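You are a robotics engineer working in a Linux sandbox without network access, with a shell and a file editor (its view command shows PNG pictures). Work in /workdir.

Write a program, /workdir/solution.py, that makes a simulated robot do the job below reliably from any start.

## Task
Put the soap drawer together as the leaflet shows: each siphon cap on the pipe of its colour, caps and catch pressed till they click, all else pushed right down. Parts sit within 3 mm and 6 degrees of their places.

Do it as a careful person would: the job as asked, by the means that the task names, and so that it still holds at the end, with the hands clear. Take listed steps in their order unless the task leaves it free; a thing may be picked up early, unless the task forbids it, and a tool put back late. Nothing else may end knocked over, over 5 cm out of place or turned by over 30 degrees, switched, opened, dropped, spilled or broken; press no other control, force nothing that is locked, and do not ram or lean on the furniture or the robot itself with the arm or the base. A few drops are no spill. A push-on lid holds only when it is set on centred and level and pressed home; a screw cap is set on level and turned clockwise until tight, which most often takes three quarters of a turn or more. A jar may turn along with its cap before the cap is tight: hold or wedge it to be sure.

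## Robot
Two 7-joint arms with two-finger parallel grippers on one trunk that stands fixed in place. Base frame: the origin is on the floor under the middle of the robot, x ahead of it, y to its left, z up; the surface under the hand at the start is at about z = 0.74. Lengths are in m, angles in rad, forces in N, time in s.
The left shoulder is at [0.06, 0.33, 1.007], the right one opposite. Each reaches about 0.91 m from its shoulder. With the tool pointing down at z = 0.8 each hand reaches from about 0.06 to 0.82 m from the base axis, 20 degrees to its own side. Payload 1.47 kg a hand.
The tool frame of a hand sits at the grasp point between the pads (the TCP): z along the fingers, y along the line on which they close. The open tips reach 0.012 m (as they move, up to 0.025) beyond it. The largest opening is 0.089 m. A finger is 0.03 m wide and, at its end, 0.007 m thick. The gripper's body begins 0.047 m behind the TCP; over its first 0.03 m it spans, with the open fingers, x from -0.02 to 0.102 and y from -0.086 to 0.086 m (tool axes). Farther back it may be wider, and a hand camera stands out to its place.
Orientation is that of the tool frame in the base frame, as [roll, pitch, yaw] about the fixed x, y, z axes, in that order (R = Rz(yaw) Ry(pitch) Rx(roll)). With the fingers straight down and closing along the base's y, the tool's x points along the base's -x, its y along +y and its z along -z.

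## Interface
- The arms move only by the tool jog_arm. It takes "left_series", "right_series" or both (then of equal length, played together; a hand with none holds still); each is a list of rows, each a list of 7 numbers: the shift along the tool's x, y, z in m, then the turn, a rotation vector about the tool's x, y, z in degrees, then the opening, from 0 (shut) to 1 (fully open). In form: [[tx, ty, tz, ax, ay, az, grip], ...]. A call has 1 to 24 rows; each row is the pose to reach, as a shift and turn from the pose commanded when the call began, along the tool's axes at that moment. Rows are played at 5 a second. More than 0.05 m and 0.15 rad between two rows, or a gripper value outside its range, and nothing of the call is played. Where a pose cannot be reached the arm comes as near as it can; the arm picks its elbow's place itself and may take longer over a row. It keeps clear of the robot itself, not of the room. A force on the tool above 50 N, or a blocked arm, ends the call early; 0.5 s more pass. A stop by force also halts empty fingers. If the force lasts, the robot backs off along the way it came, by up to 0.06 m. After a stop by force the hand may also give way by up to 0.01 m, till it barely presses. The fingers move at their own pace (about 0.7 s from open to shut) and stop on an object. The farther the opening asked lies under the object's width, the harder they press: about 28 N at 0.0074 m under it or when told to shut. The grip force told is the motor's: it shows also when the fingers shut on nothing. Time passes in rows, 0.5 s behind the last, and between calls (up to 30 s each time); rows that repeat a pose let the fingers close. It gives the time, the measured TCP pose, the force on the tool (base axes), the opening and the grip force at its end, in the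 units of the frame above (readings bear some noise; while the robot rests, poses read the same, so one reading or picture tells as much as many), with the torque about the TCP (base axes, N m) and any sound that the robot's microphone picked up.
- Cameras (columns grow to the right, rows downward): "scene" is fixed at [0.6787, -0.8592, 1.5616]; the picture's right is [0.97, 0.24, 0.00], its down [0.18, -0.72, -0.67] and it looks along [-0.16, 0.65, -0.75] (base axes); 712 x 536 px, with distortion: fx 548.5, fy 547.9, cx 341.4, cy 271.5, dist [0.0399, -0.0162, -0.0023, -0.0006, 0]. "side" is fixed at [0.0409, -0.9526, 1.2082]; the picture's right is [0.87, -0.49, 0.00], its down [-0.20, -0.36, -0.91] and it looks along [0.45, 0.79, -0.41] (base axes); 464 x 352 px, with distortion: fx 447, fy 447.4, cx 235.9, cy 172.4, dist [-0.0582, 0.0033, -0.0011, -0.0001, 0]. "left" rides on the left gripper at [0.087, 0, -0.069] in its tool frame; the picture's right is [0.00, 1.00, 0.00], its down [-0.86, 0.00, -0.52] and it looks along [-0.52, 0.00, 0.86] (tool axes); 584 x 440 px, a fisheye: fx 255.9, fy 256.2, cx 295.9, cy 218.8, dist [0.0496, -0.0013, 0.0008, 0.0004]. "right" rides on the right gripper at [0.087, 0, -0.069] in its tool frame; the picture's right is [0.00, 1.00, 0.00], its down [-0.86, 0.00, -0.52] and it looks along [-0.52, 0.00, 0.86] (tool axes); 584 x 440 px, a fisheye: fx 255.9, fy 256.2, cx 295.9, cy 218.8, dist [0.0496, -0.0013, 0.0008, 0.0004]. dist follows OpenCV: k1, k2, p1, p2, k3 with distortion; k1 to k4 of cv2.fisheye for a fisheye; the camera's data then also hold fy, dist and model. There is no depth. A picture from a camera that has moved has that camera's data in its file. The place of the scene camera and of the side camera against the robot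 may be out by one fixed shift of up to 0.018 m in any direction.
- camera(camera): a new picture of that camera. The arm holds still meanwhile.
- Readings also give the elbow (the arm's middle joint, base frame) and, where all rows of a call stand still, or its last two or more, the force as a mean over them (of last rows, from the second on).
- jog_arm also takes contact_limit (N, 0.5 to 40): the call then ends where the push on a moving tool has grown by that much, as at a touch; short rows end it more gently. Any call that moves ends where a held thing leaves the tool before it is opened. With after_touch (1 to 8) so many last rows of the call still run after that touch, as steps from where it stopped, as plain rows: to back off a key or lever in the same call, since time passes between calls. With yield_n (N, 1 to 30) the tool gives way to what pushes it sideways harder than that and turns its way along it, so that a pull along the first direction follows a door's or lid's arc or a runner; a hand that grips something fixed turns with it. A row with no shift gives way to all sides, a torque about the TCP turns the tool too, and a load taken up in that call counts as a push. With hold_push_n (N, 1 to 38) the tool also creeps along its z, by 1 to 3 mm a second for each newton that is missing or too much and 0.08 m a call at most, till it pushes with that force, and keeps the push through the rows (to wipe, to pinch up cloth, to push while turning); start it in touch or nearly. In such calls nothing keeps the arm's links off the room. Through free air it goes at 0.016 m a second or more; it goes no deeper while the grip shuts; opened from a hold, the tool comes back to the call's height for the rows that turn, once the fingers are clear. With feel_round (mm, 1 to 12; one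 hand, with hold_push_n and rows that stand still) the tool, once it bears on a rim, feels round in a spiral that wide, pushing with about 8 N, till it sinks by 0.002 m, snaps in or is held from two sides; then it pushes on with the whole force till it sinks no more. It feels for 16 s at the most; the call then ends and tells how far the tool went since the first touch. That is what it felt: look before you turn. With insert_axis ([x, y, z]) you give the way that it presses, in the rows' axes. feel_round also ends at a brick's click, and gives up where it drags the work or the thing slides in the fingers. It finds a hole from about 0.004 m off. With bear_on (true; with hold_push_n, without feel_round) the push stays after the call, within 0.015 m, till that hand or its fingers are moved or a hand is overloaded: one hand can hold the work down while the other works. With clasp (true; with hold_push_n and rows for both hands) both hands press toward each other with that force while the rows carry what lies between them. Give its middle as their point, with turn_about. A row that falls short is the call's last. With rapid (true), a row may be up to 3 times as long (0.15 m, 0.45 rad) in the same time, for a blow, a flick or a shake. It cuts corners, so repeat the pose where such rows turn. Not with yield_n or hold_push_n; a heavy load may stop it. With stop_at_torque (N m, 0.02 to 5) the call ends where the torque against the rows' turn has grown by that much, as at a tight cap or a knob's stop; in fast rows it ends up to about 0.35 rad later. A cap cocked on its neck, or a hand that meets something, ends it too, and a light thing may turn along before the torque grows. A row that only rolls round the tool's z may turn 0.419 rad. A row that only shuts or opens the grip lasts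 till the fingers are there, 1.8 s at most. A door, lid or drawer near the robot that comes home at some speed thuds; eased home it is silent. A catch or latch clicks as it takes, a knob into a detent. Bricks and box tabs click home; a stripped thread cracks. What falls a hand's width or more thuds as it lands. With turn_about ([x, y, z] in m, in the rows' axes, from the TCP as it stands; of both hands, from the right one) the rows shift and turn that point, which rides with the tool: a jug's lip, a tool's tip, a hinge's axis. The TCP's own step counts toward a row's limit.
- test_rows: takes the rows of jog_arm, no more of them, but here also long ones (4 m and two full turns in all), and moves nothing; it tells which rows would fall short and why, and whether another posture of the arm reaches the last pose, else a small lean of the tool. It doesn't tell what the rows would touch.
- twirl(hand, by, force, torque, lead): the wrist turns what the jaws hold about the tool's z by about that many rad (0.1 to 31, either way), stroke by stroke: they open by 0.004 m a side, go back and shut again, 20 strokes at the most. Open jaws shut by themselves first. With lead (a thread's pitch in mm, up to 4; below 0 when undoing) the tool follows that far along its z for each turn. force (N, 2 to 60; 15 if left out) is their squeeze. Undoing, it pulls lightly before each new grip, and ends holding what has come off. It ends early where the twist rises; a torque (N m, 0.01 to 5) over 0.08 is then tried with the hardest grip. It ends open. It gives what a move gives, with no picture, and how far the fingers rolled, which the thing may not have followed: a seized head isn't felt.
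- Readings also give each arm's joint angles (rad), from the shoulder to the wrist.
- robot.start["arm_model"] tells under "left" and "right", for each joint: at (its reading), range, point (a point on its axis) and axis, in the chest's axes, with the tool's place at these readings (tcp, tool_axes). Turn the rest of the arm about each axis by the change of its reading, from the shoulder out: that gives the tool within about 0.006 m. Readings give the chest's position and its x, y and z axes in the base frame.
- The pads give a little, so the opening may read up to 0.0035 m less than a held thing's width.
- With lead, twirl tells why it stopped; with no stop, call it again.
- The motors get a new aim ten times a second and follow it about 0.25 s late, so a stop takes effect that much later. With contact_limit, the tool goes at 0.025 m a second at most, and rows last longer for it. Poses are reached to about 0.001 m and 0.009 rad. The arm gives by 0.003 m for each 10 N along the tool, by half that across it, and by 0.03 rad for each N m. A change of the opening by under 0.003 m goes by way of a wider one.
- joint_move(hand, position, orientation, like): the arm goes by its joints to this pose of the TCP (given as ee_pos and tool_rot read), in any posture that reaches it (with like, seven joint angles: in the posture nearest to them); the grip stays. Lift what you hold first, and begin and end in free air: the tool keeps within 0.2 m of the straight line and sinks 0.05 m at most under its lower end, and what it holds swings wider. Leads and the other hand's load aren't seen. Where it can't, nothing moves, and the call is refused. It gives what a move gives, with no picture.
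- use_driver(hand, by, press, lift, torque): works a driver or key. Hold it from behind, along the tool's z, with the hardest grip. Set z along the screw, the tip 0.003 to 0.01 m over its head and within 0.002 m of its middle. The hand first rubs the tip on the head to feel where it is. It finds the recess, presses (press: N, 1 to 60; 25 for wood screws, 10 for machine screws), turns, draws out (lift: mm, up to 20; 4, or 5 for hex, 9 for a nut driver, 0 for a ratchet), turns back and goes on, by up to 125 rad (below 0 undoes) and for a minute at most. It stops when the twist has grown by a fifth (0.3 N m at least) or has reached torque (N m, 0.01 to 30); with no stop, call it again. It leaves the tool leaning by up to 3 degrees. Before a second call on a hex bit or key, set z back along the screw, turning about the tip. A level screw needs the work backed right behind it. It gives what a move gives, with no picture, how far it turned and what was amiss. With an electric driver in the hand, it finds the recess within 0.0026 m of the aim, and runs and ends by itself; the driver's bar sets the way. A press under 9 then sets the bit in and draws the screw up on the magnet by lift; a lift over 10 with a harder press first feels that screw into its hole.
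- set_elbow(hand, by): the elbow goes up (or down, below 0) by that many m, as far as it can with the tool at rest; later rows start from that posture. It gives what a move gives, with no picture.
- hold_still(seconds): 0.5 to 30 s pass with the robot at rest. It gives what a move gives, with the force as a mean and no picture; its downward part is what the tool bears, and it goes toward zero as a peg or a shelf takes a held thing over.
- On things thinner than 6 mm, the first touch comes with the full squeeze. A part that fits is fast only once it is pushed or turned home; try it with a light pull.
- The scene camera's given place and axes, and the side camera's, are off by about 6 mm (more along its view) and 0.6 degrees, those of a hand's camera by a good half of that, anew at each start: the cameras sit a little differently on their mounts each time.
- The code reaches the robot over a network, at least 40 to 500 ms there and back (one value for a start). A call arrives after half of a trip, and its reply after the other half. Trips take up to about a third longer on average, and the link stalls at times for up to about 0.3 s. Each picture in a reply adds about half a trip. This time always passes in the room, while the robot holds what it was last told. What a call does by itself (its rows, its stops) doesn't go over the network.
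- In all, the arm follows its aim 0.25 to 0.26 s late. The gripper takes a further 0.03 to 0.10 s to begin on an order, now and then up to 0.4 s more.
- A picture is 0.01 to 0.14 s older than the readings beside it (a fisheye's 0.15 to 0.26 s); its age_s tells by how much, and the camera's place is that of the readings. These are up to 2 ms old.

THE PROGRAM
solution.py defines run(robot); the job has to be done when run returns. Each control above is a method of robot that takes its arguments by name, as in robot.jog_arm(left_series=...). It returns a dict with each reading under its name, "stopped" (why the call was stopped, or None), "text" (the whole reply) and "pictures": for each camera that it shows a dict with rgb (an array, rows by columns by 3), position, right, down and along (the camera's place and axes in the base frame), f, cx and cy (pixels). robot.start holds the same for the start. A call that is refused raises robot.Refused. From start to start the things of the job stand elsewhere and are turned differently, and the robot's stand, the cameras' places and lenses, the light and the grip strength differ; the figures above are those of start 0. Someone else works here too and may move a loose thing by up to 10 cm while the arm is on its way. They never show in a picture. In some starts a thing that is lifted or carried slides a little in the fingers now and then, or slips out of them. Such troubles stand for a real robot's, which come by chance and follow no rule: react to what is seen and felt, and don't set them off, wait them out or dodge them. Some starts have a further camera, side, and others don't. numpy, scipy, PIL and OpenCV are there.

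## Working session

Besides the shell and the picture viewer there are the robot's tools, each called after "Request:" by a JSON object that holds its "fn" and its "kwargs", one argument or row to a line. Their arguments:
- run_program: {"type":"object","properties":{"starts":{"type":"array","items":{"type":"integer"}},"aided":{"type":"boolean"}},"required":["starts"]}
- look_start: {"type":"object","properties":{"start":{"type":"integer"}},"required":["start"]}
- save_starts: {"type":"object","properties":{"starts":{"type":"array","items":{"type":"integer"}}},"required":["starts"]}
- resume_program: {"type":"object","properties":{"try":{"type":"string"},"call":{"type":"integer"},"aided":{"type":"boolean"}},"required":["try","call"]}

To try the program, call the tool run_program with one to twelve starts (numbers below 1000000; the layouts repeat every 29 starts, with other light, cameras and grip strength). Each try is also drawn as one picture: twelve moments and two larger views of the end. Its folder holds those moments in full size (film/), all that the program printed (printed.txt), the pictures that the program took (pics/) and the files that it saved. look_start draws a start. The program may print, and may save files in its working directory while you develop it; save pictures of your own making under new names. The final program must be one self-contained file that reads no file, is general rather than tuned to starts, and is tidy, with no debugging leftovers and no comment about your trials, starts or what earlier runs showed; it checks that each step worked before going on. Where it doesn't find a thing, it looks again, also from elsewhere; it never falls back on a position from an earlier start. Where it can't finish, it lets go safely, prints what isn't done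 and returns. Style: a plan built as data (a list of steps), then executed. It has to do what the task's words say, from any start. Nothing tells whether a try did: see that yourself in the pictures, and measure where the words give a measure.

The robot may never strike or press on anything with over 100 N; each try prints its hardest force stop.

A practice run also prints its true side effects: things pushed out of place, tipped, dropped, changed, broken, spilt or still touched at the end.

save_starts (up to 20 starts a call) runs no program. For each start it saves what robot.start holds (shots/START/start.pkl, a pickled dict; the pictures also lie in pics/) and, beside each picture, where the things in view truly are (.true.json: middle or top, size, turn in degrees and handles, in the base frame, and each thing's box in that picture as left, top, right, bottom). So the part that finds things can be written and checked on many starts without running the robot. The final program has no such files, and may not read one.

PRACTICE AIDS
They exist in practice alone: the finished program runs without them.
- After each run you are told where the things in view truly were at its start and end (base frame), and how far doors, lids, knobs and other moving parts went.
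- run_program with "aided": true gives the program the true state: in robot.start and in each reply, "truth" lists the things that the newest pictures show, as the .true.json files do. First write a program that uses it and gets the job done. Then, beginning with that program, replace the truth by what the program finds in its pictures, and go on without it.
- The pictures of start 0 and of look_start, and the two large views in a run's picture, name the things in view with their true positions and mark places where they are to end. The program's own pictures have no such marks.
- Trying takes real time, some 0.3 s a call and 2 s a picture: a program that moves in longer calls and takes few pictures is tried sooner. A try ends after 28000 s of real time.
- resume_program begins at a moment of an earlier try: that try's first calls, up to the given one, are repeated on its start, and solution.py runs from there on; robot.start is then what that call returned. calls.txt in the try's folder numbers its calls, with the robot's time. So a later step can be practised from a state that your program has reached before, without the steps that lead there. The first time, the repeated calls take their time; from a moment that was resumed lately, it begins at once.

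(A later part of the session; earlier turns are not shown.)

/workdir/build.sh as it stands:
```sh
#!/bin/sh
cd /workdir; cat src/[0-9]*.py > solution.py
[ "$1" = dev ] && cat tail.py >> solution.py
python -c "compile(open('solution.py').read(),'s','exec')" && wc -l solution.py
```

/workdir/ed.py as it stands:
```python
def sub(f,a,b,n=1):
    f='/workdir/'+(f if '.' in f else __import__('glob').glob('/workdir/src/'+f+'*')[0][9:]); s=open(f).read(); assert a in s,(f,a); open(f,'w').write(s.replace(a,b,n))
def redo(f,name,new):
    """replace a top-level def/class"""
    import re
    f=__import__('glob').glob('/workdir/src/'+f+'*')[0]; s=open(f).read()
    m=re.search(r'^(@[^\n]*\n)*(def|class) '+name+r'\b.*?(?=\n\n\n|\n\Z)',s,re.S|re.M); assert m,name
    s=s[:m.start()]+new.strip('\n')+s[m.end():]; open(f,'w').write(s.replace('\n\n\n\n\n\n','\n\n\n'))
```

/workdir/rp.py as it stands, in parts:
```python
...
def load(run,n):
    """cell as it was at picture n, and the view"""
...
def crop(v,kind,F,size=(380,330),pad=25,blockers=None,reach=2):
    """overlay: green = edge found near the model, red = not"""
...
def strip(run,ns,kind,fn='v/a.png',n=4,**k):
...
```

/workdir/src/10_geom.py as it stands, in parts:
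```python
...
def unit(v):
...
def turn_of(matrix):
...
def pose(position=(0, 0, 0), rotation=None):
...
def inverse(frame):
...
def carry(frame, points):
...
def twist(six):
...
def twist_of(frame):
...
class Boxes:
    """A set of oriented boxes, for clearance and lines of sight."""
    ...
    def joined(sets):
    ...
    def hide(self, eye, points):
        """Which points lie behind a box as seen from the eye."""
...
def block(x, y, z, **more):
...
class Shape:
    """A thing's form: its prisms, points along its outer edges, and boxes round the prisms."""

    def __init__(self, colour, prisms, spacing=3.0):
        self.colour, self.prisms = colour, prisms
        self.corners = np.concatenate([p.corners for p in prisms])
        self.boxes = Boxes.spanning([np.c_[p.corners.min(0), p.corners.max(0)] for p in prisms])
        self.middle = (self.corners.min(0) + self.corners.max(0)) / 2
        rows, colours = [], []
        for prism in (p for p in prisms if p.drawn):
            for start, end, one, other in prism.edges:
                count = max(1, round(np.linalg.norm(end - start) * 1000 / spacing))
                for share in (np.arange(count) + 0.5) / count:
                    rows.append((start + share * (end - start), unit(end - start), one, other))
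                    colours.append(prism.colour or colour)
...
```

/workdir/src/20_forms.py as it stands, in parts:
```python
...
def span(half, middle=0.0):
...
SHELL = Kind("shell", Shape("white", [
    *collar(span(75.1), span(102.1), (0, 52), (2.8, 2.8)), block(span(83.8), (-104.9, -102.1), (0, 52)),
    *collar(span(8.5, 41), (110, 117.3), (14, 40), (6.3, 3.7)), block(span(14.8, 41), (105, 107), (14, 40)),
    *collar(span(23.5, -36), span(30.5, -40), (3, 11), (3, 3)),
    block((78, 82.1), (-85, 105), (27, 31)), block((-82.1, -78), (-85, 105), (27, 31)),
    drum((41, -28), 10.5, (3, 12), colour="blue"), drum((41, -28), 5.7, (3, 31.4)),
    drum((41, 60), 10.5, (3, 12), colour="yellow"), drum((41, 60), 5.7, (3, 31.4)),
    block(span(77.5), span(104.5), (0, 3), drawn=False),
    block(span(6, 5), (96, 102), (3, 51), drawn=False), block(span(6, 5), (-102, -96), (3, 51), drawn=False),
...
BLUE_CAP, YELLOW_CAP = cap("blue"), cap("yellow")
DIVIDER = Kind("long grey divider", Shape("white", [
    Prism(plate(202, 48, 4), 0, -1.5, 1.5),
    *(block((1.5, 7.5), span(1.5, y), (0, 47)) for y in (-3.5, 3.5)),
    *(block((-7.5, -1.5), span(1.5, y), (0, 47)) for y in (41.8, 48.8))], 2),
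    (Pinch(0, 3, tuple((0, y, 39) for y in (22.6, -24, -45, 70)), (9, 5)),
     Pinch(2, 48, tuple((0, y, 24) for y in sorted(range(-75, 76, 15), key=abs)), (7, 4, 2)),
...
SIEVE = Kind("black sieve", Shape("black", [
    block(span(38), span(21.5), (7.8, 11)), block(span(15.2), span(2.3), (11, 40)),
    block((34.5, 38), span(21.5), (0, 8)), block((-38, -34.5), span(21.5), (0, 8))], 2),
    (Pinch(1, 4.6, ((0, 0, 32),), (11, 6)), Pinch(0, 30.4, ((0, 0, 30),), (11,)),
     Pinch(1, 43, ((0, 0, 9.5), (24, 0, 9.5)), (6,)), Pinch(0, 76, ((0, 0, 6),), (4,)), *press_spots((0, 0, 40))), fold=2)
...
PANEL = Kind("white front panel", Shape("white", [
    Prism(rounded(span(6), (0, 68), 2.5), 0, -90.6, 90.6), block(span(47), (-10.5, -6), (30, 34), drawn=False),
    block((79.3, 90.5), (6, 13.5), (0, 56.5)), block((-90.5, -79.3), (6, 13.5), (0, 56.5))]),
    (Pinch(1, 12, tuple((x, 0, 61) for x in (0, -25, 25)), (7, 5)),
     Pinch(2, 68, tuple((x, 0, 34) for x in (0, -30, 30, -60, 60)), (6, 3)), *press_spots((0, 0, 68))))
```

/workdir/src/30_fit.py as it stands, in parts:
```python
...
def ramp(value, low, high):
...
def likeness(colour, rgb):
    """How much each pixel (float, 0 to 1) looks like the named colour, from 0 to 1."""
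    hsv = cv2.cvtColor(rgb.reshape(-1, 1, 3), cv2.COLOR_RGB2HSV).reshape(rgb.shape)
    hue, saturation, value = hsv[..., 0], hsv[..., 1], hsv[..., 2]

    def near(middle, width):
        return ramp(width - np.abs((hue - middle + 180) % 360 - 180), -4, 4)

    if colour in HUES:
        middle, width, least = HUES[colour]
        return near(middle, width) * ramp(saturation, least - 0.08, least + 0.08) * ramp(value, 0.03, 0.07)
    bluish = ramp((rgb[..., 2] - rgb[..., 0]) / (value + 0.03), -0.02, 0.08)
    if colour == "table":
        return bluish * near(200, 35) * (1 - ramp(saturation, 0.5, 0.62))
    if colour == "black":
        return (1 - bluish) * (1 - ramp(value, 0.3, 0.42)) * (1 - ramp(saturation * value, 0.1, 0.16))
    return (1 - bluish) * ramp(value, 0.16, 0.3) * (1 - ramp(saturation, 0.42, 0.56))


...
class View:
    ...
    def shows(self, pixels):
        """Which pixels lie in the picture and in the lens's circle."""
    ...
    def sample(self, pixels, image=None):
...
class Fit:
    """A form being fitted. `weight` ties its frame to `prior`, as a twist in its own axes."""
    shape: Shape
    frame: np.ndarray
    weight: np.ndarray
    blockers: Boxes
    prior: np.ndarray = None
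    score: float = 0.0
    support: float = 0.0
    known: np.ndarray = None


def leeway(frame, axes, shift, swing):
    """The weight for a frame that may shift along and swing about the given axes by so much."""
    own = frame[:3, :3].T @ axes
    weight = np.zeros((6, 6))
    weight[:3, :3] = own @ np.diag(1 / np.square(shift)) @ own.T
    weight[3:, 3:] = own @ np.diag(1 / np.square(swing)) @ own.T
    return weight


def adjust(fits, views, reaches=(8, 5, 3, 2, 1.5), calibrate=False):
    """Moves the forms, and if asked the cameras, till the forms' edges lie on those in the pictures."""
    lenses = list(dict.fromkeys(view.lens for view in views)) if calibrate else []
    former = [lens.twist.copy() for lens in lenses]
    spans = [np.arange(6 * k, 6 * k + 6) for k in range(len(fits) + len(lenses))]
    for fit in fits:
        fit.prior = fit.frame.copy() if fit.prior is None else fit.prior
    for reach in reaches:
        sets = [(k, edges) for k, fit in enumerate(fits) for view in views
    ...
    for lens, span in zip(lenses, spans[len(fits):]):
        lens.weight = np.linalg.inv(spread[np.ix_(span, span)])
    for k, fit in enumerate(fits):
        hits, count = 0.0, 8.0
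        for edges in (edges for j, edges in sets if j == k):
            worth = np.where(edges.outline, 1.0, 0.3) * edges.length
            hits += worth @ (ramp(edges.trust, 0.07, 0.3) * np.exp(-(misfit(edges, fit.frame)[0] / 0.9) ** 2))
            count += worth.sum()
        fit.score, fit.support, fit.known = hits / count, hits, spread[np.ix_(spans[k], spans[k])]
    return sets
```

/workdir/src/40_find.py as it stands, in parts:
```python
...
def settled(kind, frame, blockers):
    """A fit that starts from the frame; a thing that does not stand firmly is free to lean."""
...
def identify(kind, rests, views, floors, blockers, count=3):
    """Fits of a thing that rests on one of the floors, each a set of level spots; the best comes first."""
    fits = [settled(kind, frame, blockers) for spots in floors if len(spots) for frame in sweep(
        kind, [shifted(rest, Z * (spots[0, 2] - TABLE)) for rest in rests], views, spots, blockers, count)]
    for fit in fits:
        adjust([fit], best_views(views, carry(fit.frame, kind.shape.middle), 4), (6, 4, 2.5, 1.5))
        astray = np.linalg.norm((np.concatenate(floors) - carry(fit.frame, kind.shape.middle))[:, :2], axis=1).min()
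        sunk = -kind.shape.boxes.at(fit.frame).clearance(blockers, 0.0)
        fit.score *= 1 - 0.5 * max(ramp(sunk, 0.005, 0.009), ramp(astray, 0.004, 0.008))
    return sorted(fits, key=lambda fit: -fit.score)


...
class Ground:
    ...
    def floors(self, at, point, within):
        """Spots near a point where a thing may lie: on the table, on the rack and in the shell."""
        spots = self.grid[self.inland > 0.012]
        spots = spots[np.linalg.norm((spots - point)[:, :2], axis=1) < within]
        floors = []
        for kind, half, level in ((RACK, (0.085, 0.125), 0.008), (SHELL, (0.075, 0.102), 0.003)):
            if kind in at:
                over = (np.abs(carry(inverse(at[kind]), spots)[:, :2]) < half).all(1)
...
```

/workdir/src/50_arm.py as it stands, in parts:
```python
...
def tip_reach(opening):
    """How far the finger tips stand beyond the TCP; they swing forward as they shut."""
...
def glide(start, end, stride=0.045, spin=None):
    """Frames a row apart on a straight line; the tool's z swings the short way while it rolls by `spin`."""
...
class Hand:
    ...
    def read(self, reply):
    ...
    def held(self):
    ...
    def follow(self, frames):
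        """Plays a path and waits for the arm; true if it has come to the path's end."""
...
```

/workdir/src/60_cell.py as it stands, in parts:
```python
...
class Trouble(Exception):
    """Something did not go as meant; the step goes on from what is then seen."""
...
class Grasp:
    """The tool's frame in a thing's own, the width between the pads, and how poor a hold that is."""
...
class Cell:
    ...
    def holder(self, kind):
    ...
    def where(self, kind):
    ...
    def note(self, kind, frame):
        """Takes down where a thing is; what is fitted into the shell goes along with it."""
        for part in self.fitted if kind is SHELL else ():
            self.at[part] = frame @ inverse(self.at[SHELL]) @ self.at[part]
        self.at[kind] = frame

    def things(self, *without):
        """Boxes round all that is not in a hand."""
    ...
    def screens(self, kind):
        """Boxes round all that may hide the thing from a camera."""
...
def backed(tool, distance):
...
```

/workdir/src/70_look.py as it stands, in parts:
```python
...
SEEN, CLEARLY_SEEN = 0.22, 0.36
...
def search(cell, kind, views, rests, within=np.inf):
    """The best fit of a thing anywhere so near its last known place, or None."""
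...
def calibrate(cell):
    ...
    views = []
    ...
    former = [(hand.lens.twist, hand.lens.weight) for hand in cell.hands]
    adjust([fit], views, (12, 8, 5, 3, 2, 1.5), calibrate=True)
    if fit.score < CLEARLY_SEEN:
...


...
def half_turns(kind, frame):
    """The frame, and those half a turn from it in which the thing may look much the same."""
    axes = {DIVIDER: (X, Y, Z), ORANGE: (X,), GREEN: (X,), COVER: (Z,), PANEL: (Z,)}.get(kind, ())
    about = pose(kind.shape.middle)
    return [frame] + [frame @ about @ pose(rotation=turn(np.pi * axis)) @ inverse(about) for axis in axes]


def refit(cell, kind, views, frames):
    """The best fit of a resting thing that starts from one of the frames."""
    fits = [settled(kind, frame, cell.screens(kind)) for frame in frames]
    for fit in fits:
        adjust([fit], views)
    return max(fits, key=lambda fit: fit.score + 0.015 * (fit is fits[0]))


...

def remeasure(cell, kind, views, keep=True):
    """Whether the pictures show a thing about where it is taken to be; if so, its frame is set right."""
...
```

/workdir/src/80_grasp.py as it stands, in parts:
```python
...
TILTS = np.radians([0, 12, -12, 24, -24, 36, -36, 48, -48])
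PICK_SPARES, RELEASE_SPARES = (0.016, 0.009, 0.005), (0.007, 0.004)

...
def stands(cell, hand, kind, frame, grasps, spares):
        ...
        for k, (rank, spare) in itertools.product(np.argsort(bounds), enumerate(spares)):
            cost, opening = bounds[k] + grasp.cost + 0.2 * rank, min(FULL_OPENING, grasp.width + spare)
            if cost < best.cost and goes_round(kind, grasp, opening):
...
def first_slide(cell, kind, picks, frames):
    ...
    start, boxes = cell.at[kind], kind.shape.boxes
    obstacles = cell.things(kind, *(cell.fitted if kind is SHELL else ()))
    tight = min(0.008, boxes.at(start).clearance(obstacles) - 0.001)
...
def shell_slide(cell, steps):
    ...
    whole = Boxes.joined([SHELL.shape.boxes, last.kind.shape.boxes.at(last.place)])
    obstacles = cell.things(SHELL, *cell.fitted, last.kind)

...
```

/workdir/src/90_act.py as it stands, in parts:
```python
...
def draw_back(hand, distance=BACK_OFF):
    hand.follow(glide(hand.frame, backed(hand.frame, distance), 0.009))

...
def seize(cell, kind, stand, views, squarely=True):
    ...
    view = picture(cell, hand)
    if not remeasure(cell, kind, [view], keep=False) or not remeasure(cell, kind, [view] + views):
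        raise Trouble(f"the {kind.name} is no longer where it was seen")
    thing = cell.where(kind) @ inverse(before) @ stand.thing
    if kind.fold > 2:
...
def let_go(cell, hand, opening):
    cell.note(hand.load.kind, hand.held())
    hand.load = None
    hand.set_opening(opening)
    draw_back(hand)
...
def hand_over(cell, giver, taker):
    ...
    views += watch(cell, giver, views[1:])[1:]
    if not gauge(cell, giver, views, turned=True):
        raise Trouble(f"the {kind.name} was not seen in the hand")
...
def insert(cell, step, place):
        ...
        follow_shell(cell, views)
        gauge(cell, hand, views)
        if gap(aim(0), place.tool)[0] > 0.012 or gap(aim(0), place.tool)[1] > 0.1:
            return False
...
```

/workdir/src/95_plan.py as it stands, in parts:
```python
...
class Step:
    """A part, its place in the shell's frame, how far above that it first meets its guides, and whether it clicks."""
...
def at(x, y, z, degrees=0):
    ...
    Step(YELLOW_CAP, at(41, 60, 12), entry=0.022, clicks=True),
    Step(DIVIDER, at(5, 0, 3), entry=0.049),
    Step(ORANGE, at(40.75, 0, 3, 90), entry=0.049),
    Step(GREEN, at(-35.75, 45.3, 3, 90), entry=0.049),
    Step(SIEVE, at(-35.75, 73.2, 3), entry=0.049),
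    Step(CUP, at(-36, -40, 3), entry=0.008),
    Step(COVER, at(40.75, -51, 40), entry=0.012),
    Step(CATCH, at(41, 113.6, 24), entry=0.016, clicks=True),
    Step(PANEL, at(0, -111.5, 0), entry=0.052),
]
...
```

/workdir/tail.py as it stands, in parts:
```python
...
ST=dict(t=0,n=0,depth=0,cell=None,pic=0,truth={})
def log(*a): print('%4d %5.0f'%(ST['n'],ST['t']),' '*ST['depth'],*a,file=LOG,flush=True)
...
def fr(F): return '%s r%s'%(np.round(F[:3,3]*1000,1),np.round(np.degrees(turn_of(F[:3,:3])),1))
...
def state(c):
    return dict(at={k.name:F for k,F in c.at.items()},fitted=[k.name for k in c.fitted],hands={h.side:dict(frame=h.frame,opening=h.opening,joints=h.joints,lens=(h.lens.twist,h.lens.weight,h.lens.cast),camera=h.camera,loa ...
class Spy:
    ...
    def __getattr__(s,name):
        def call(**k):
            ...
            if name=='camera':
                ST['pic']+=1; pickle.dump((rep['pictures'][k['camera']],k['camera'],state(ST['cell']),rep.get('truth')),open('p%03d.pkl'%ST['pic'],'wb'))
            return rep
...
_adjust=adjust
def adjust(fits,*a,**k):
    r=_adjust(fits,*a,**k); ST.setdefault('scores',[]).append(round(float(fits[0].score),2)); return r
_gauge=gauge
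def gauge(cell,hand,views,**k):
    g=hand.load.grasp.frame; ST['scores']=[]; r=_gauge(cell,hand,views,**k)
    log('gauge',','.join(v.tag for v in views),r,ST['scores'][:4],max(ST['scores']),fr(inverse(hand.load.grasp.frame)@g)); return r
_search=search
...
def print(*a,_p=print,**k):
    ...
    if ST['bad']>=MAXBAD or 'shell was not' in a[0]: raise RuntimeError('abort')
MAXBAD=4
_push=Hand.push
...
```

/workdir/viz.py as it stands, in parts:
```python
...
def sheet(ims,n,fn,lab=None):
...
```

```bash
cd /workdir; cat > t.py <<'E'
from ed import *
sub('95','Step(DIVIDER, at(5, 0, 3), entry=0.049)','Step(DIVIDER, at(5, 0, 4), entry=0.048)')
sub('95','at(40.75, 0, 3, 90), entry=0.049','at(40.75, 0, 4, 90), entry=0.048')
sub('95','at(-35.75, 45.3, 3, 90), entry=0.049','at(-35.75, 45.3, 4, 90), entry=0.048')
sub('95','at(-35.75, 73.2, 3), entry=0.049','at(-35.75, 73.2, 4), entry=0.048')
sub('95','at(-36, -40, 3), entry=0.008','at(-36, -40, 4.5), entry=0.0065')
sub('95','at(0, -111.5, 0), entry=0.052','at(0, -111.5, 0.5), entry=0.0515')
sub('20','block(span(77.5), span(104.5), (0, 3), drawn=False)','block(span(77.5), span(104.5), (0, 3.5), drawn=False)')
sub('40','(SHELL, (0.075, 0.102), 0.003)','(SHELL, (0.075, 0.102), 0.004)')
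sub('30','(1 - ramp(value, 0.3, 0.42))','(1 - ramp(value, 0.25, 0.75))')
sub('10','''    """A thing's form: its prisms, points along its outer edges, and boxes round the prisms."""

    def __init__(self, colour, prisms, spacing=3.0):
        self.colour, self.prisms = colour, prisms''','''    """A thing's form: its prisms, points along its outer edges, and boxes round the prisms.

    A mark tells its front (toward -y) from its back: three dark points on the front and two plain ones."""

    def __init__(self, colour, prisms, spacing=3.0, mark=None):
        self.colour, self.prisms, self.mark = colour, prisms, mark and np.array(mark) / 1000''')
sub('20','''block((-90.5, -79.3), (6, 13.5), (0, 56.5))]),''','''block((-90.5, -79.3), (6, 13.5), (0, 56.5))],
    mark=[(x, -6, 18) for x in (-30, 0, 30, -60, 60)]),''')
sub('30','''def adjust(fits, views, reaches=(8, 5, 3, 2, 1.5), calibrate=False):''','''def doubt_of_side(fit, views):
    """How strongly the pictures deny that a form's mark is on the side where the fit has it, from 0 to 1."""
    votes = []
    for view in views if fit.shape.mark is not None else ():
        eye = view.frame[:3, 3]
        front = -unit(carry(inverse(fit.frame), eye) - fit.shape.middle)[1]
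        points = carry(fit.frame, fit.shape.mark * [1, np.sign(front), 1])
        pixels = view.pixels(points)
        shown = view.shows(pixels) & ~Boxes.joined([view.blockers, fit.blockers]).hide(eye, points)
        if abs(front) > 0.3 and shown[:3].any() and shown[3:].any():
            light = view.sample(pixels[None])[0].mean(1)
            plain = ramp(np.median(light[:3][shown[:3]]) / (light[3:][shown[3:]].mean() + 0.01), 0.7, 0.9)
            votes.append(np.sign(front) * (2 * plain - 1))
    return np.clip(sum(votes), 0, 1)


def adjust(fits, views, reaches, calibrate=False):''')
sub('30','''        fit.score, fit.support, fit.known = hits / count, hits, spread[np.ix_(spans[k], spans[k])]
    return sets''','''        fit.score = hits / count * (1 - 0.4 * doubt_of_side(fit, views))
    return sets''')
sub('30','''    support: float = 0.0
    known: np.ndarray = None
''','')
sub('30','''def leeway(''','''NEAR, FAR, WIDE = (3, 2, 1.5), (8, 5, 3, 2, 1.5), (14, 10, 7, 5, 3, 2, 1.5)


def leeway(''')
sub('30','''def adjust(fits''','''def adjust(fits''')
s=open('src/30_fit.py').read()
s+='''

def best_fit(start, frames, views, reaches=(NEAR, FAR, WIDE)):
    """The best fit from any of the frames; the first frame and the nearest reach are given the benefit."""
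    def worth(k, rank):
        fit = start(frames[k])
        adjust([fit], views, reaches[rank])
        return fit.score - 0.03 * bool(k) - 0.01 * rank, fit

    return max(itertools.starmap(worth, np.ndindex(len(frames), len(reaches))), key=lambda pair: pair[0])[1]
'''
open('src/30_fit.py','w').write(s)
redo('70','refit','''
def refit(cell, kind, views, frames):
    """The best fit of a resting thing that starts from one of the frames."""
    return best_fit(lambda frame: settled(kind, frame, cell.screens(kind)), frames, views)
''')
sub('70','adjust([fit], views, (12, 8, 5, 3, 2, 1.5), calibrate=True)','adjust([fit], views, WIDE, calibrate=True)')
redo('70','gauge','''
def regauge(cell, hand, views, turned=False):
    """The best fit of a held thing: as it was taken or, where that is clearly better, slid between the pads."""
    kind, grasp = hand.load.kind, hand.load.grasp
    contact = hand.frame @ pose(Z * (tip_reach(grasp.width) - 0.007))

    def pinched(frame):
        play = leeway(frame, hand.frame[:3, :3], (0.005, 0.001, 0.005), (0.02, 0.1, 0.02))
        return Fit(kind.shape, frame, play, cell.screens(kind))

    fit = best_fit(pinched, half_turns(kind, hand.held())[:None if turned else 1], views)
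    if fit.score > CLEARLY_SEEN + 0.15:
        return fit
    slides = [contact @ twist([x, 0, z, 0, swing, 0]) @ inverse(contact) @ fit.prior
              for x in (-0.008, 0, 0.008) for z in (0, 0.008) for swing in (-0.4, -0.2, 0, 0.2, 0.4)]
    slid = best_fit(pinched, slides, views, [FAR])
    return slid if slid.score > fit.score + 0.06 else fit
''')
redo('70','remeasure','''
def measured(cell, kind, views, turned=False):
    """A thing's frame as the pictures show it, held or at rest; None if it is not about where it was taken to be."""
    hand = cell.holder(kind)
    fit = regauge(cell, hand, views, turned) if hand else refit(cell, kind, views, [cell.at[kind]])
    return fit.frame if fit.score > SEEN else None


def remeasure(cell, kind, views, turned=False):
    """Sets a thing's frame right by the pictures; false if they do not show it there."""
    frame = measured(cell, kind, views, turned)
    if frame is not None:
        cell.note(kind, frame)
    return frame is not None
''')
sub('60','''        for part in self.fitted if kind is SHELL else ():
            self.at[part] = frame @ inverse(self.at[SHELL]) @ self.at[part]
        self.at[kind] = frame''','''        if hand := self.holder(kind):
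            hand.load.grasp = Grasp(inverse(frame) @ hand.frame, hand.load.grasp.width)
        for part in self.contents() if kind is SHELL and kind in self.at else ():
            self.at[part] = frame @ inverse(self.at[SHELL]) @ self.at[part]
        self.at[kind] = frame

    def contents(self):
        """The parts that are fitted to the shell or lie in it."""
        inside = [kind for kind, frame in self.at.items() if kind is not SHELL and (
            np.abs(carry(inverse(self.at[SHELL]) @ frame, kind.shape.middle)[:2]) < (0.078, 0.118)).all()]
        return list(dict.fromkeys(self.fitted + inside))''')
sub('60','what is fitted into the shell goes along','what is in the shell goes along')
sub('80','*(cell.fitted if kind is SHELL else ())','*(cell.contents() if kind is SHELL else ())')
sub('80','cell.things(SHELL, *cell.fitted, last.kind)','cell.things(SHELL, *cell.contents(), last.kind)')
sub('80','(0.016, 0.009, 0.005), (0.007, 0.004)','(0.016, 0.009, 0.005), (0.014, 0.007, 0.004)')
sub('80','grasp.cost + 0.2 * rank','grasp.cost + 0.06 * rank ** 2')
sub('90','''    if not remeasure(cell, kind, [view], keep=False) or not remeasure(cell, kind, [view] + views):
        raise Trouble(f"the {kind.name} is no longer where it was seen")
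''','''    alone = measured(cell, kind, [view])
    if alone is None:
        raise Trouble(f"the {kind.name} is no longer where it was seen")
    if np.linalg.norm(carry(alone - before, kind.shape.middle)) > 0.006 or not remeasure(cell, kind, [view] + views):
        cell.note(kind, alone)
''')
sub('90','if not gauge(cell, giver, views, turned=True):','if not remeasure(cell, kind, views, turned=True):')
sub('90','''        gauge(cell, hand, views)
''','''        remeasure(cell, step.kind, views, turned=True)
''')
sub('90','''    cell.note(hand.load.kind, hand.held())
    hand.load = None
''','''    cell.at[hand.load.kind], hand.load = hand.held(), None
''')
sub('90','''    hand.follow(glide(hand.frame, backed(hand.frame, distance), 0.009))''','''    hand.follow(glide(hand.frame, backed(hand.frame, distance), 0.006))''')
sub('tail.py','''_gauge=gauge
def gauge(cell,hand,views,**k):
    g=hand.load.grasp.frame; ST['scores']=[]; r=_gauge(cell,hand,views,**k)
    log('gauge',','.join(v.tag for v in views),r,ST['scores'][:4],max(ST['scores']),fr(inverse(hand.load.grasp.frame)@g)); return r''','''_gauge=regauge
def regauge(cell,hand,views,*a):
    ST['scores']=[]; r=_gauge(cell,hand,views,*a); t=ST['truth'].get(hand.load.kind)
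    log('gauge',','.join(v.tag for v in views),'%.2f'%r.score,ST['scores'][:6],max(ST['scores']),fr(inverse(hand.frame)@r.frame@hand.load.grasp.frame),*(['err',np.round(1000*(carry(r.frame,r.shape.middle)-t['centre']))] if t else [])); return r''')
sub('tail.py',"rep.get('truth')),open(","rep.get('truth')),open(")
sub('tail.py',"return dict(at=","return dict(n=ST['n'],at=")
E
python t.py; sed -i 's/adjust(\[fit\], best_views(views, carry(fit.frame, kind.shape.middle), 4), (6, 4, 2.5, 1.5))/&/' src/40_find.py; ./build.sh dev; cat > t.py <<'E'
exec(open('rp.py').read())
for run,ns in (('011_start109',(82,)),('011_start109',(83,82)),('011_start109',(84,85)),('011_start103',(88,)),('011_start103',(89,88)),('011_start87',(92,)),('011_start87',(93,94))):
    L=[load(run,n) for n in ns]; c=L[int(np.argmax(ns))][0]; V=[v for _,v in L]; t0=time.time()
    for F in half_turns(PANEL,c.where(PANEL)):
        f=regauge(c,c.holder(PANEL),V,True) if c.holder(PANEL) else refit(c,PANEL,V,[F]); print(run,ns,'%.2f'%f.score,doubt_of_side(f,V),'%.0f'%np.degrees(np.arctan2(f.frame[1,0],f.frame[0,0])),c.truth[PANEL]['yaw'],np.round(1000*(carry(f.frame,PANEL.shape.middle)-c.truth[PANEL]['centre'])),'%.1fs'%(time.time()-t0))
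for run,ns in (('011_start109',(54,)),('011_start109',(60,61)),('011_start87',(62,)),('011_start87',(66,67))):
    L=[load(run,n) for n in ns]; c=L[int(np.argmax(ns))][0]; V=[v for _,v in L]
    c.note(SHELL,refit(c,SHELL,V,[c.at[SHELL]]).frame) if len(ns)>1 else 0
    f=refit(c,SIEVE,V,[c.at[SIEVE]]); print(ns,'%.2f'%f.score,np.round(1000*(carry(f.frame,SIEVE.shape.middle)-c.truth[SIEVE]['centre'])))
c,v=load('011_start87',19); c,w=load('011_start87',20); f=regauge(c,c.holder(BLUE_CAP),[v,w]); print(f.score,twist_of(inverse(c.where(BLUE_CAP))@f.frame))
E
python t.py
```

```text
1976 solution.py
011_start109 (82,) 0.64 0.0 40 41.0 [ 2. -1. -0.] 0.1s
011_start109 (82,) 0.40 1.0 -140 41.0 [10.  1. -0.] 0.2s
011_start109 (83, 82) 0.27 1.0 -140 41.0 [7. 2. 0.] 0.1s
011_start109 (83, 82) 0.58 0.0 40 41.0 [1. 0. 0.] 0.3s
011_start109 (84, 85) 0.56 0.0 176 177.0 [-0. -1.  1.] 0.2s
011_start109 (84, 85) 0.56 0.0 176 177.0 [-0. -1.  1.] 0.5s
011_start103 (88,) 0.44 0.0 90 90.0 [ 1. -3. -0.] 0.1s
011_start103 (88,) 0.19 1.0 -90 90.0 [ 4. -3. -0.] 0.2s
011_start103 (89, 88) 0.51 0.0 90 90.0 [ 0. -2. -0.] 0.2s
011_start103 (89, 88) 0.22 1.0 -90 90.0 [ 3. -3. -0.] 0.3s
011_start87 (92,) 0.33 0.0 73 74.0 [-3. -1. -0.] 0.1s
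011_start87 (92,) 0.16 0.8899555206298828 -110 74.0 [-8. -2.  0.] 0.2s
011_start87 (93, 94) 0.64 0.0 74 74.0 [-2.  0. -0.] 0.2s
011_start87 (93, 94) 0.29 1.0 -106 74.0 [ 1. -1. -0.] 0.3s
(54,) 0.37 [-1.  1. -0.]
(60, 61) 0.40 [ 1. -1. -0.]
(62,) 0.52 [-1. -0. -0.]
(66, 67) 0.59 [-1.  0.  1.]
0.31428931998131243 [-0.001 -0.001 -0.001  0.148  0.001 -0.001]
```

```bash
cd /workdir; cat > t.py <<'E'
exec(open('rp.py').read())
ims=[];lab=[]
for run,ns in (('011_start87',(19,20,21,22)),('011_start103',(19,20,25,26)),('011_start109',(19,20,25,26))):
  for n in ns:
    c,v=load(run,n); k=BLUE_CAP if c.holder(BLUE_CAP) else YELLOW_CAP; ims.append(crop(v,k,c.where(k),blockers=c.screens(k),size=(300,280),pad=12)); lab.append('%s %d'%(run[-3:],n))
sheet(ims,4,'v/a.png',lab)
E
python t.py
```

```text
(no output)
```

View /workdir/v/a.png

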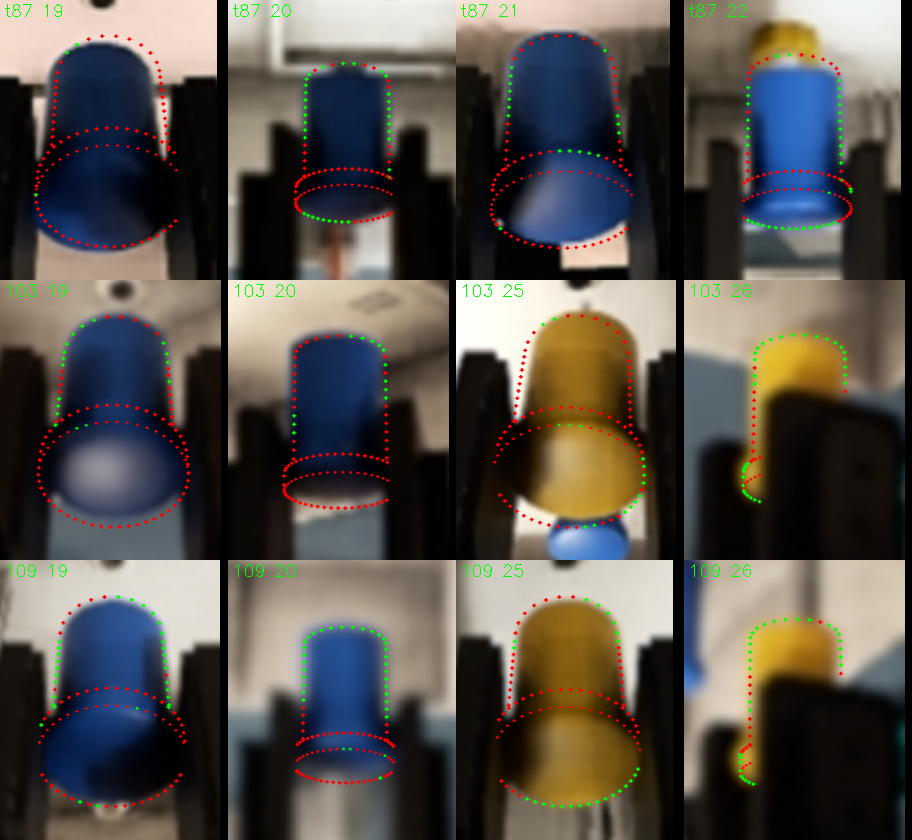

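```bash
cd /workdir; cat > t.py <<'E'
from ed import *
redo('70','regauge','''
def regauge(cell, hand, views, turned=False):
    """The best fit of a held thing: as it was taken or, where that is clearly better, slid between the pads."""
    kind, screens = hand.load.kind, cell.screens(hand.load.kind)
    contact = hand.frame @ pose(Z * (tip_reach(hand.load.grasp.width) - 0.007))

    def pinched(shift, swing, frame):
        play = leeway(frame, hand.frame[:3, :3], (shift, 0.0007, shift), (0.015, swing, 0.015))
        return Fit(kind.shape, frame, play, screens)

    starts = half_turns(kind, hand.held())[:None if turned else 1]
    fit = best_fit(functools.partial(pinched, 0.001, 0.008), starts, views)
    slides = [(0, 0, 0)] + [(x, z, swing) for x in (-0.008, 0, 0.008) for z in (0, 0.008)
                            for swing in (-0.4, -0.2, 0, 0.2, 0.4) if fit.score < CLEARLY_SEEN + 0.15]
    starts = [contact @ twist([x, 0, z, 0, swing, 0]) @ inverse(contact) @ fit.prior for x, z, swing in slides]
    slid = best_fit(functools.partial(pinched, 0.005, 0.1), starts, views, [FAR])
    return slid if slid.score > fit.score + 0.05 else fit
''')
E
python t.py; ./build.sh dev; cat > t.py <<'E'
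exec(open('rp.py').read())
import re
def fr(F): return '%s r%s'%(np.round(F[:3,3]*1000,1),np.round(np.degrees(turn_of(F[:3,:3])),1))
for run in ('011_start87','011_start109'):
  for line in open(f'runs/{run}/log.txt'):
    m=re.search(r'gauge ([lr]\d+(?:,[lr]\d+)+) ',line)
    if not m: continue
    ns=[int(t[1:]) for t in m[1].split(',')]
    L=[load(run,n) for n in ns]; c=L[int(np.argmax(ns))][0]; V=[v for _,v in L]; h=[h for h in c.hands if h.load][0]
    f=regauge(c,h,V,True); print(run[-3:],h.load.kind.name[-9:],'%.2f'%f.score,fr(inverse(h.frame)@f.frame@h.load.grasp.frame),'  was',line.split('] ',1)[1].strip())
E
python t.py; timeout 500 python mock.py 1 2 3 7 8 21 22 24 25 28
```

```text
1976 solution.py
t87 blue cap 0.29 [-0.8 -1.2 -0.7] r[-0.3  0.   0. ]   was 0.34 [-7.5 -0.3  1.6] r[0.1 9.  0. ]
t87 blue cap 0.38 [ 0.8 -0.4  0.6] r[-0.2 -0.   0. ]   was 0.46 [ 3.9 -0.5  1. ] r[-0.1 -5.1  0. ]
t87 ellow cap 0.48 [-0.3  0.8  0.2] r[0.3 0.  0. ]   was 0.51 [-0.1  0.7  0.3] r[ 0.4 -2.4 -0.1]
t87 y divider 0.53 [-1.3 -0.8  0.5] r[-2.8  0.2  1.1]   was 0.53 [-1.3 -0.9  0.4] r[-2.9  0.3  1.1]
t87 y divider 0.58 [-0.5 -0.2  0. ] r[-0.2  0.1  0. ]   was 0.58 [-0.5 -0.2  0. ] r[-0.2  0.1  0. ]
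t87 y divider 0.48 [ 0.9 -0.2 -0.5] r[ 0.3 -0.2  0.1]   was 0.48 [ 1.5 -0.2 -0.4] r[ 0.4 -0.3  0.3]
t87 e divider 0.73 [ 0.5 -0.2  1.1] r[ 0.2 -0.1 -0.7]   was 0.73 [ 0.3 -0.1  0.9] r[ 0.2 -0.3 -0.5]
t87 reen gate 0.75 [0.1 0.3 1. ] r[ 0.1  0.3 -0.6]   was 0.75 [-0.1  0.5  1. ] r[ 0.2  0.7 -0.5]
t87 reen gate 0.73 [1.6 0.2 0.8] r[ 0.4 -0.4 -0.4]   was 0.75 [2.3 0.4 0.5] r[ 0.4 -1.2 -0.7]
t87 ack sieve 0.59 [ 1.   0.6 -0.7] r[ 0.2  0.2 -0.4]   was 0.6 [ 1.2  0.3 -0.3] r[ 0.2  0.4 -0.6]
t87 urple cup 0.48 [ 0.8 -0.5 -0.5] r[-0.3  0.2 -0.5]   was 0.51 [ 0.5 -0.7 -0.1] r[-0.5  1.4 -0.2]
t87 eal cover 0.44 [ 0.3 -0.6 -0.2] r[-0.5  0.1  0.1]   was 0.46 [ 0.1 -0.7 -0.2] r[-0.7  0.3 -0. ]
t87 red catch 0.46 [-0.8 -0.5  0. ] r[-0.1  0.  -0.1]   was 0.53 [-0.7 -1.6  0.4] r[-0.3 -1.7 -0.3]
t87 ont panel 0.68 [ 0.7 -1.3 -0.8] r[-0.9  0.2 -0.4]   was 0.7 [ 0.5 -1.5 -1. ] r[-1.3  0.2 -0.4]
109 blue cap 0.38 [0.1 0.3 0.6] r[ 0. -0. -0.]   was 0.44 [1.1 0.1 1. ] r[-0.2 -3.9 -0. ]
109 ellow cap 0.49 [-0.3  0.7  0.3] r[ 0.2  0.  -0. ]   was 0.54 [-0.2  0.9  0.3] r[ 0.4 -1.2 -0. ]
109 y divider 0.52 [ 0.5  0.9 -0. ] r[ 0.2 -0.1  0.2]   was 0.52 [0.9 0.9 0.1] r[-0.  -0.1  0.3]
109 e divider 0.61 [-0.9  1.3  0.3] r[0.4 0.1 0.6]   was 0.67 [-1.3  1.1  0.7] r[0.1 0.2 0.5]
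109 reen gate 0.64 [ 0.1  0.  -0.2] r[ 0.1 -0.1 -0.1]   was 0.65 [ 0.3  0.1 -0.2] r[ 0.2 -0.7 -0.1]
109 reen gate 0.65 [ 0.3 -0.5 -0.4] r[-0.2  0.1 -0.3]   was 0.66 [ 0.2 -0.6 -0.3] r[-0.2  0.4 -0.2]
109 reen gate 0.67 [-0.6  0.1  0.3] r[0.  0.1 0.2]   was 0.68 [-0.6 -0.1  0.5] r[ 0.1 -0.   0.7]
109 ack sieve 0.41 [1.6 1.2 0.9] r[0.2 0.  0.5]   was 0.41 [0.  1.3 1. ] r[0.1 1.7 0.5]
109 urple cup 0.50 [ 0.7  0.7 -0.9] r[ 0.2 -0.1  0.3]   was 0.52 [ 0.4  0.7 -1. ] r[-0.4 -1.4  0.7]
109 eal cover 0.53 [-0.6 -0.1  0.1] r[-0.6  0.3  0.1]   was 0.54 [-0.8 -0.   1.1] r[-0.7  0.5  0.1]
109 red catch 0.41 [-0.5  0.  -0.4] r[-0.   0.   0.1]   was 0.41 [-0.4  0.  -0.5] r[-0.2 -0.2  0.3]
109 ont panel 0.42 [52.8  1.4 -1.2] r[  -0.2    4.8 -179.8]   was 0.49 [ 3.   1.5 -0. ] r[ 0.5 -0.1  0.1]
109 ont panel 0.52 [58.1  2.8 -0.8] r[   0.     4.5 -179.8]   was 0.49 [-0.8 -0.4 -0.1] r[-0.4  0.1  0.1]
109 ont panel 0.49 [57.5  2.4 -0.7] r[  -0.1    3.8 -179.9]   was 0.47 [0.5 0.  0.1] r[-0.1 -0.1  0. ]
109 ont panel 0.50 [58.1  2.2 -0.5] r[  -0.1    3.3 -179.9]   was 0.5 [-0.2 -0.2  0.5] r[-0.3  0.1 -0. ]
109 ont panel 0.53 [58.   2.5 -1.1] r[  -0.3    2.8 -179.9]   was 0.49 [ 0.1  0.4 -0.2] r[ 0.1 -0.1  0.1]
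109 ont panel 0.56 [58.4  2.4 -0.8] r[  0.4  -2.5 179.9]   was 0.49 [-0.1 -0.4  0.3] r[-0.3  0.3 -0.1]
1 17s 
2 11s divider: SLIDE shell r w3 t0 c0.00 [-15.   -1.5], pick l w48 t24 c1.00, HAND r w3 t45 c0.00, in r w3 t0 c0.00
3 18s divider: SLIDE shell r w3 t0 c0.02 [ 0.  -1.5], pick l w48 t0 c0.39, HAND r w3 t45 c0.00, in r w3 t12 c0.09 | orange: SLIDE shell r w3 t0 c0.02 [0.  7.5], pick l w3 t12 c0.11, in l w3 t12 c0.33 | sieve: pick r w30 t36 c1.04, PUT r w30 t36 c1.10[0.38 0.  ], pick l w30 t12 c0.34, in l w30 t12 c0.53 | catch: SLIDE shell l w3 t0 c0.06 [-16.5   0. ], pick l w14 t36 c1.16, PUT l w14 t36 c1.07[ 0.38 -0.12], pick r w28 t0 c0.02, in r w28 t0 c0.32
7 15s catch: SLIDE shell l w3 t0 c0.00 [-7.5  6. ], pick l w14 t42 c1.64, HAND r w28 t61 c0.00, in r w28 t36 c0.79
8 10s 
21 21s cup: SLIDE e cup r w46 t48 c2.03 [-10.5 -16.5], pick r w60 t0 c0.06, in r w60 t0 c0.00 | catch: pick l w14 t42 c1.80, HAND r w28 t61 c0.00, in r w28 t36 c0.79
22 9s 
24 10s 
25 8s divider: SLIDE shell r w3 t0 c0.00 [-15.   0.], pick l w48 t12 c0.83, HAND r w3 t45 c0.00, in r w3 t0 c0.00
28 11s sieve: SLIDE shell l w3 t0 c0.00 [-13.5   1.5], pick r w5 t0 c0.01, in r w5 t0 c0.06 | cup: pick r w46 t12 c0.52, PUT r w46 t12 c0.37[ 0.38 -0.12], pick l w60 t0 c0.00, in l w60 t0 c0.00
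```

```bash
cd /workdir; python - <<'E'
from ed import *
sub('70','about = pose(kind.shape.middle)','about = pose(kind.shape.middle * Z)')
sub('tail.py','MAXBAD=4','MAXBAD=5')
E
./build.sh dev
```

```text
1976 solution.py
```

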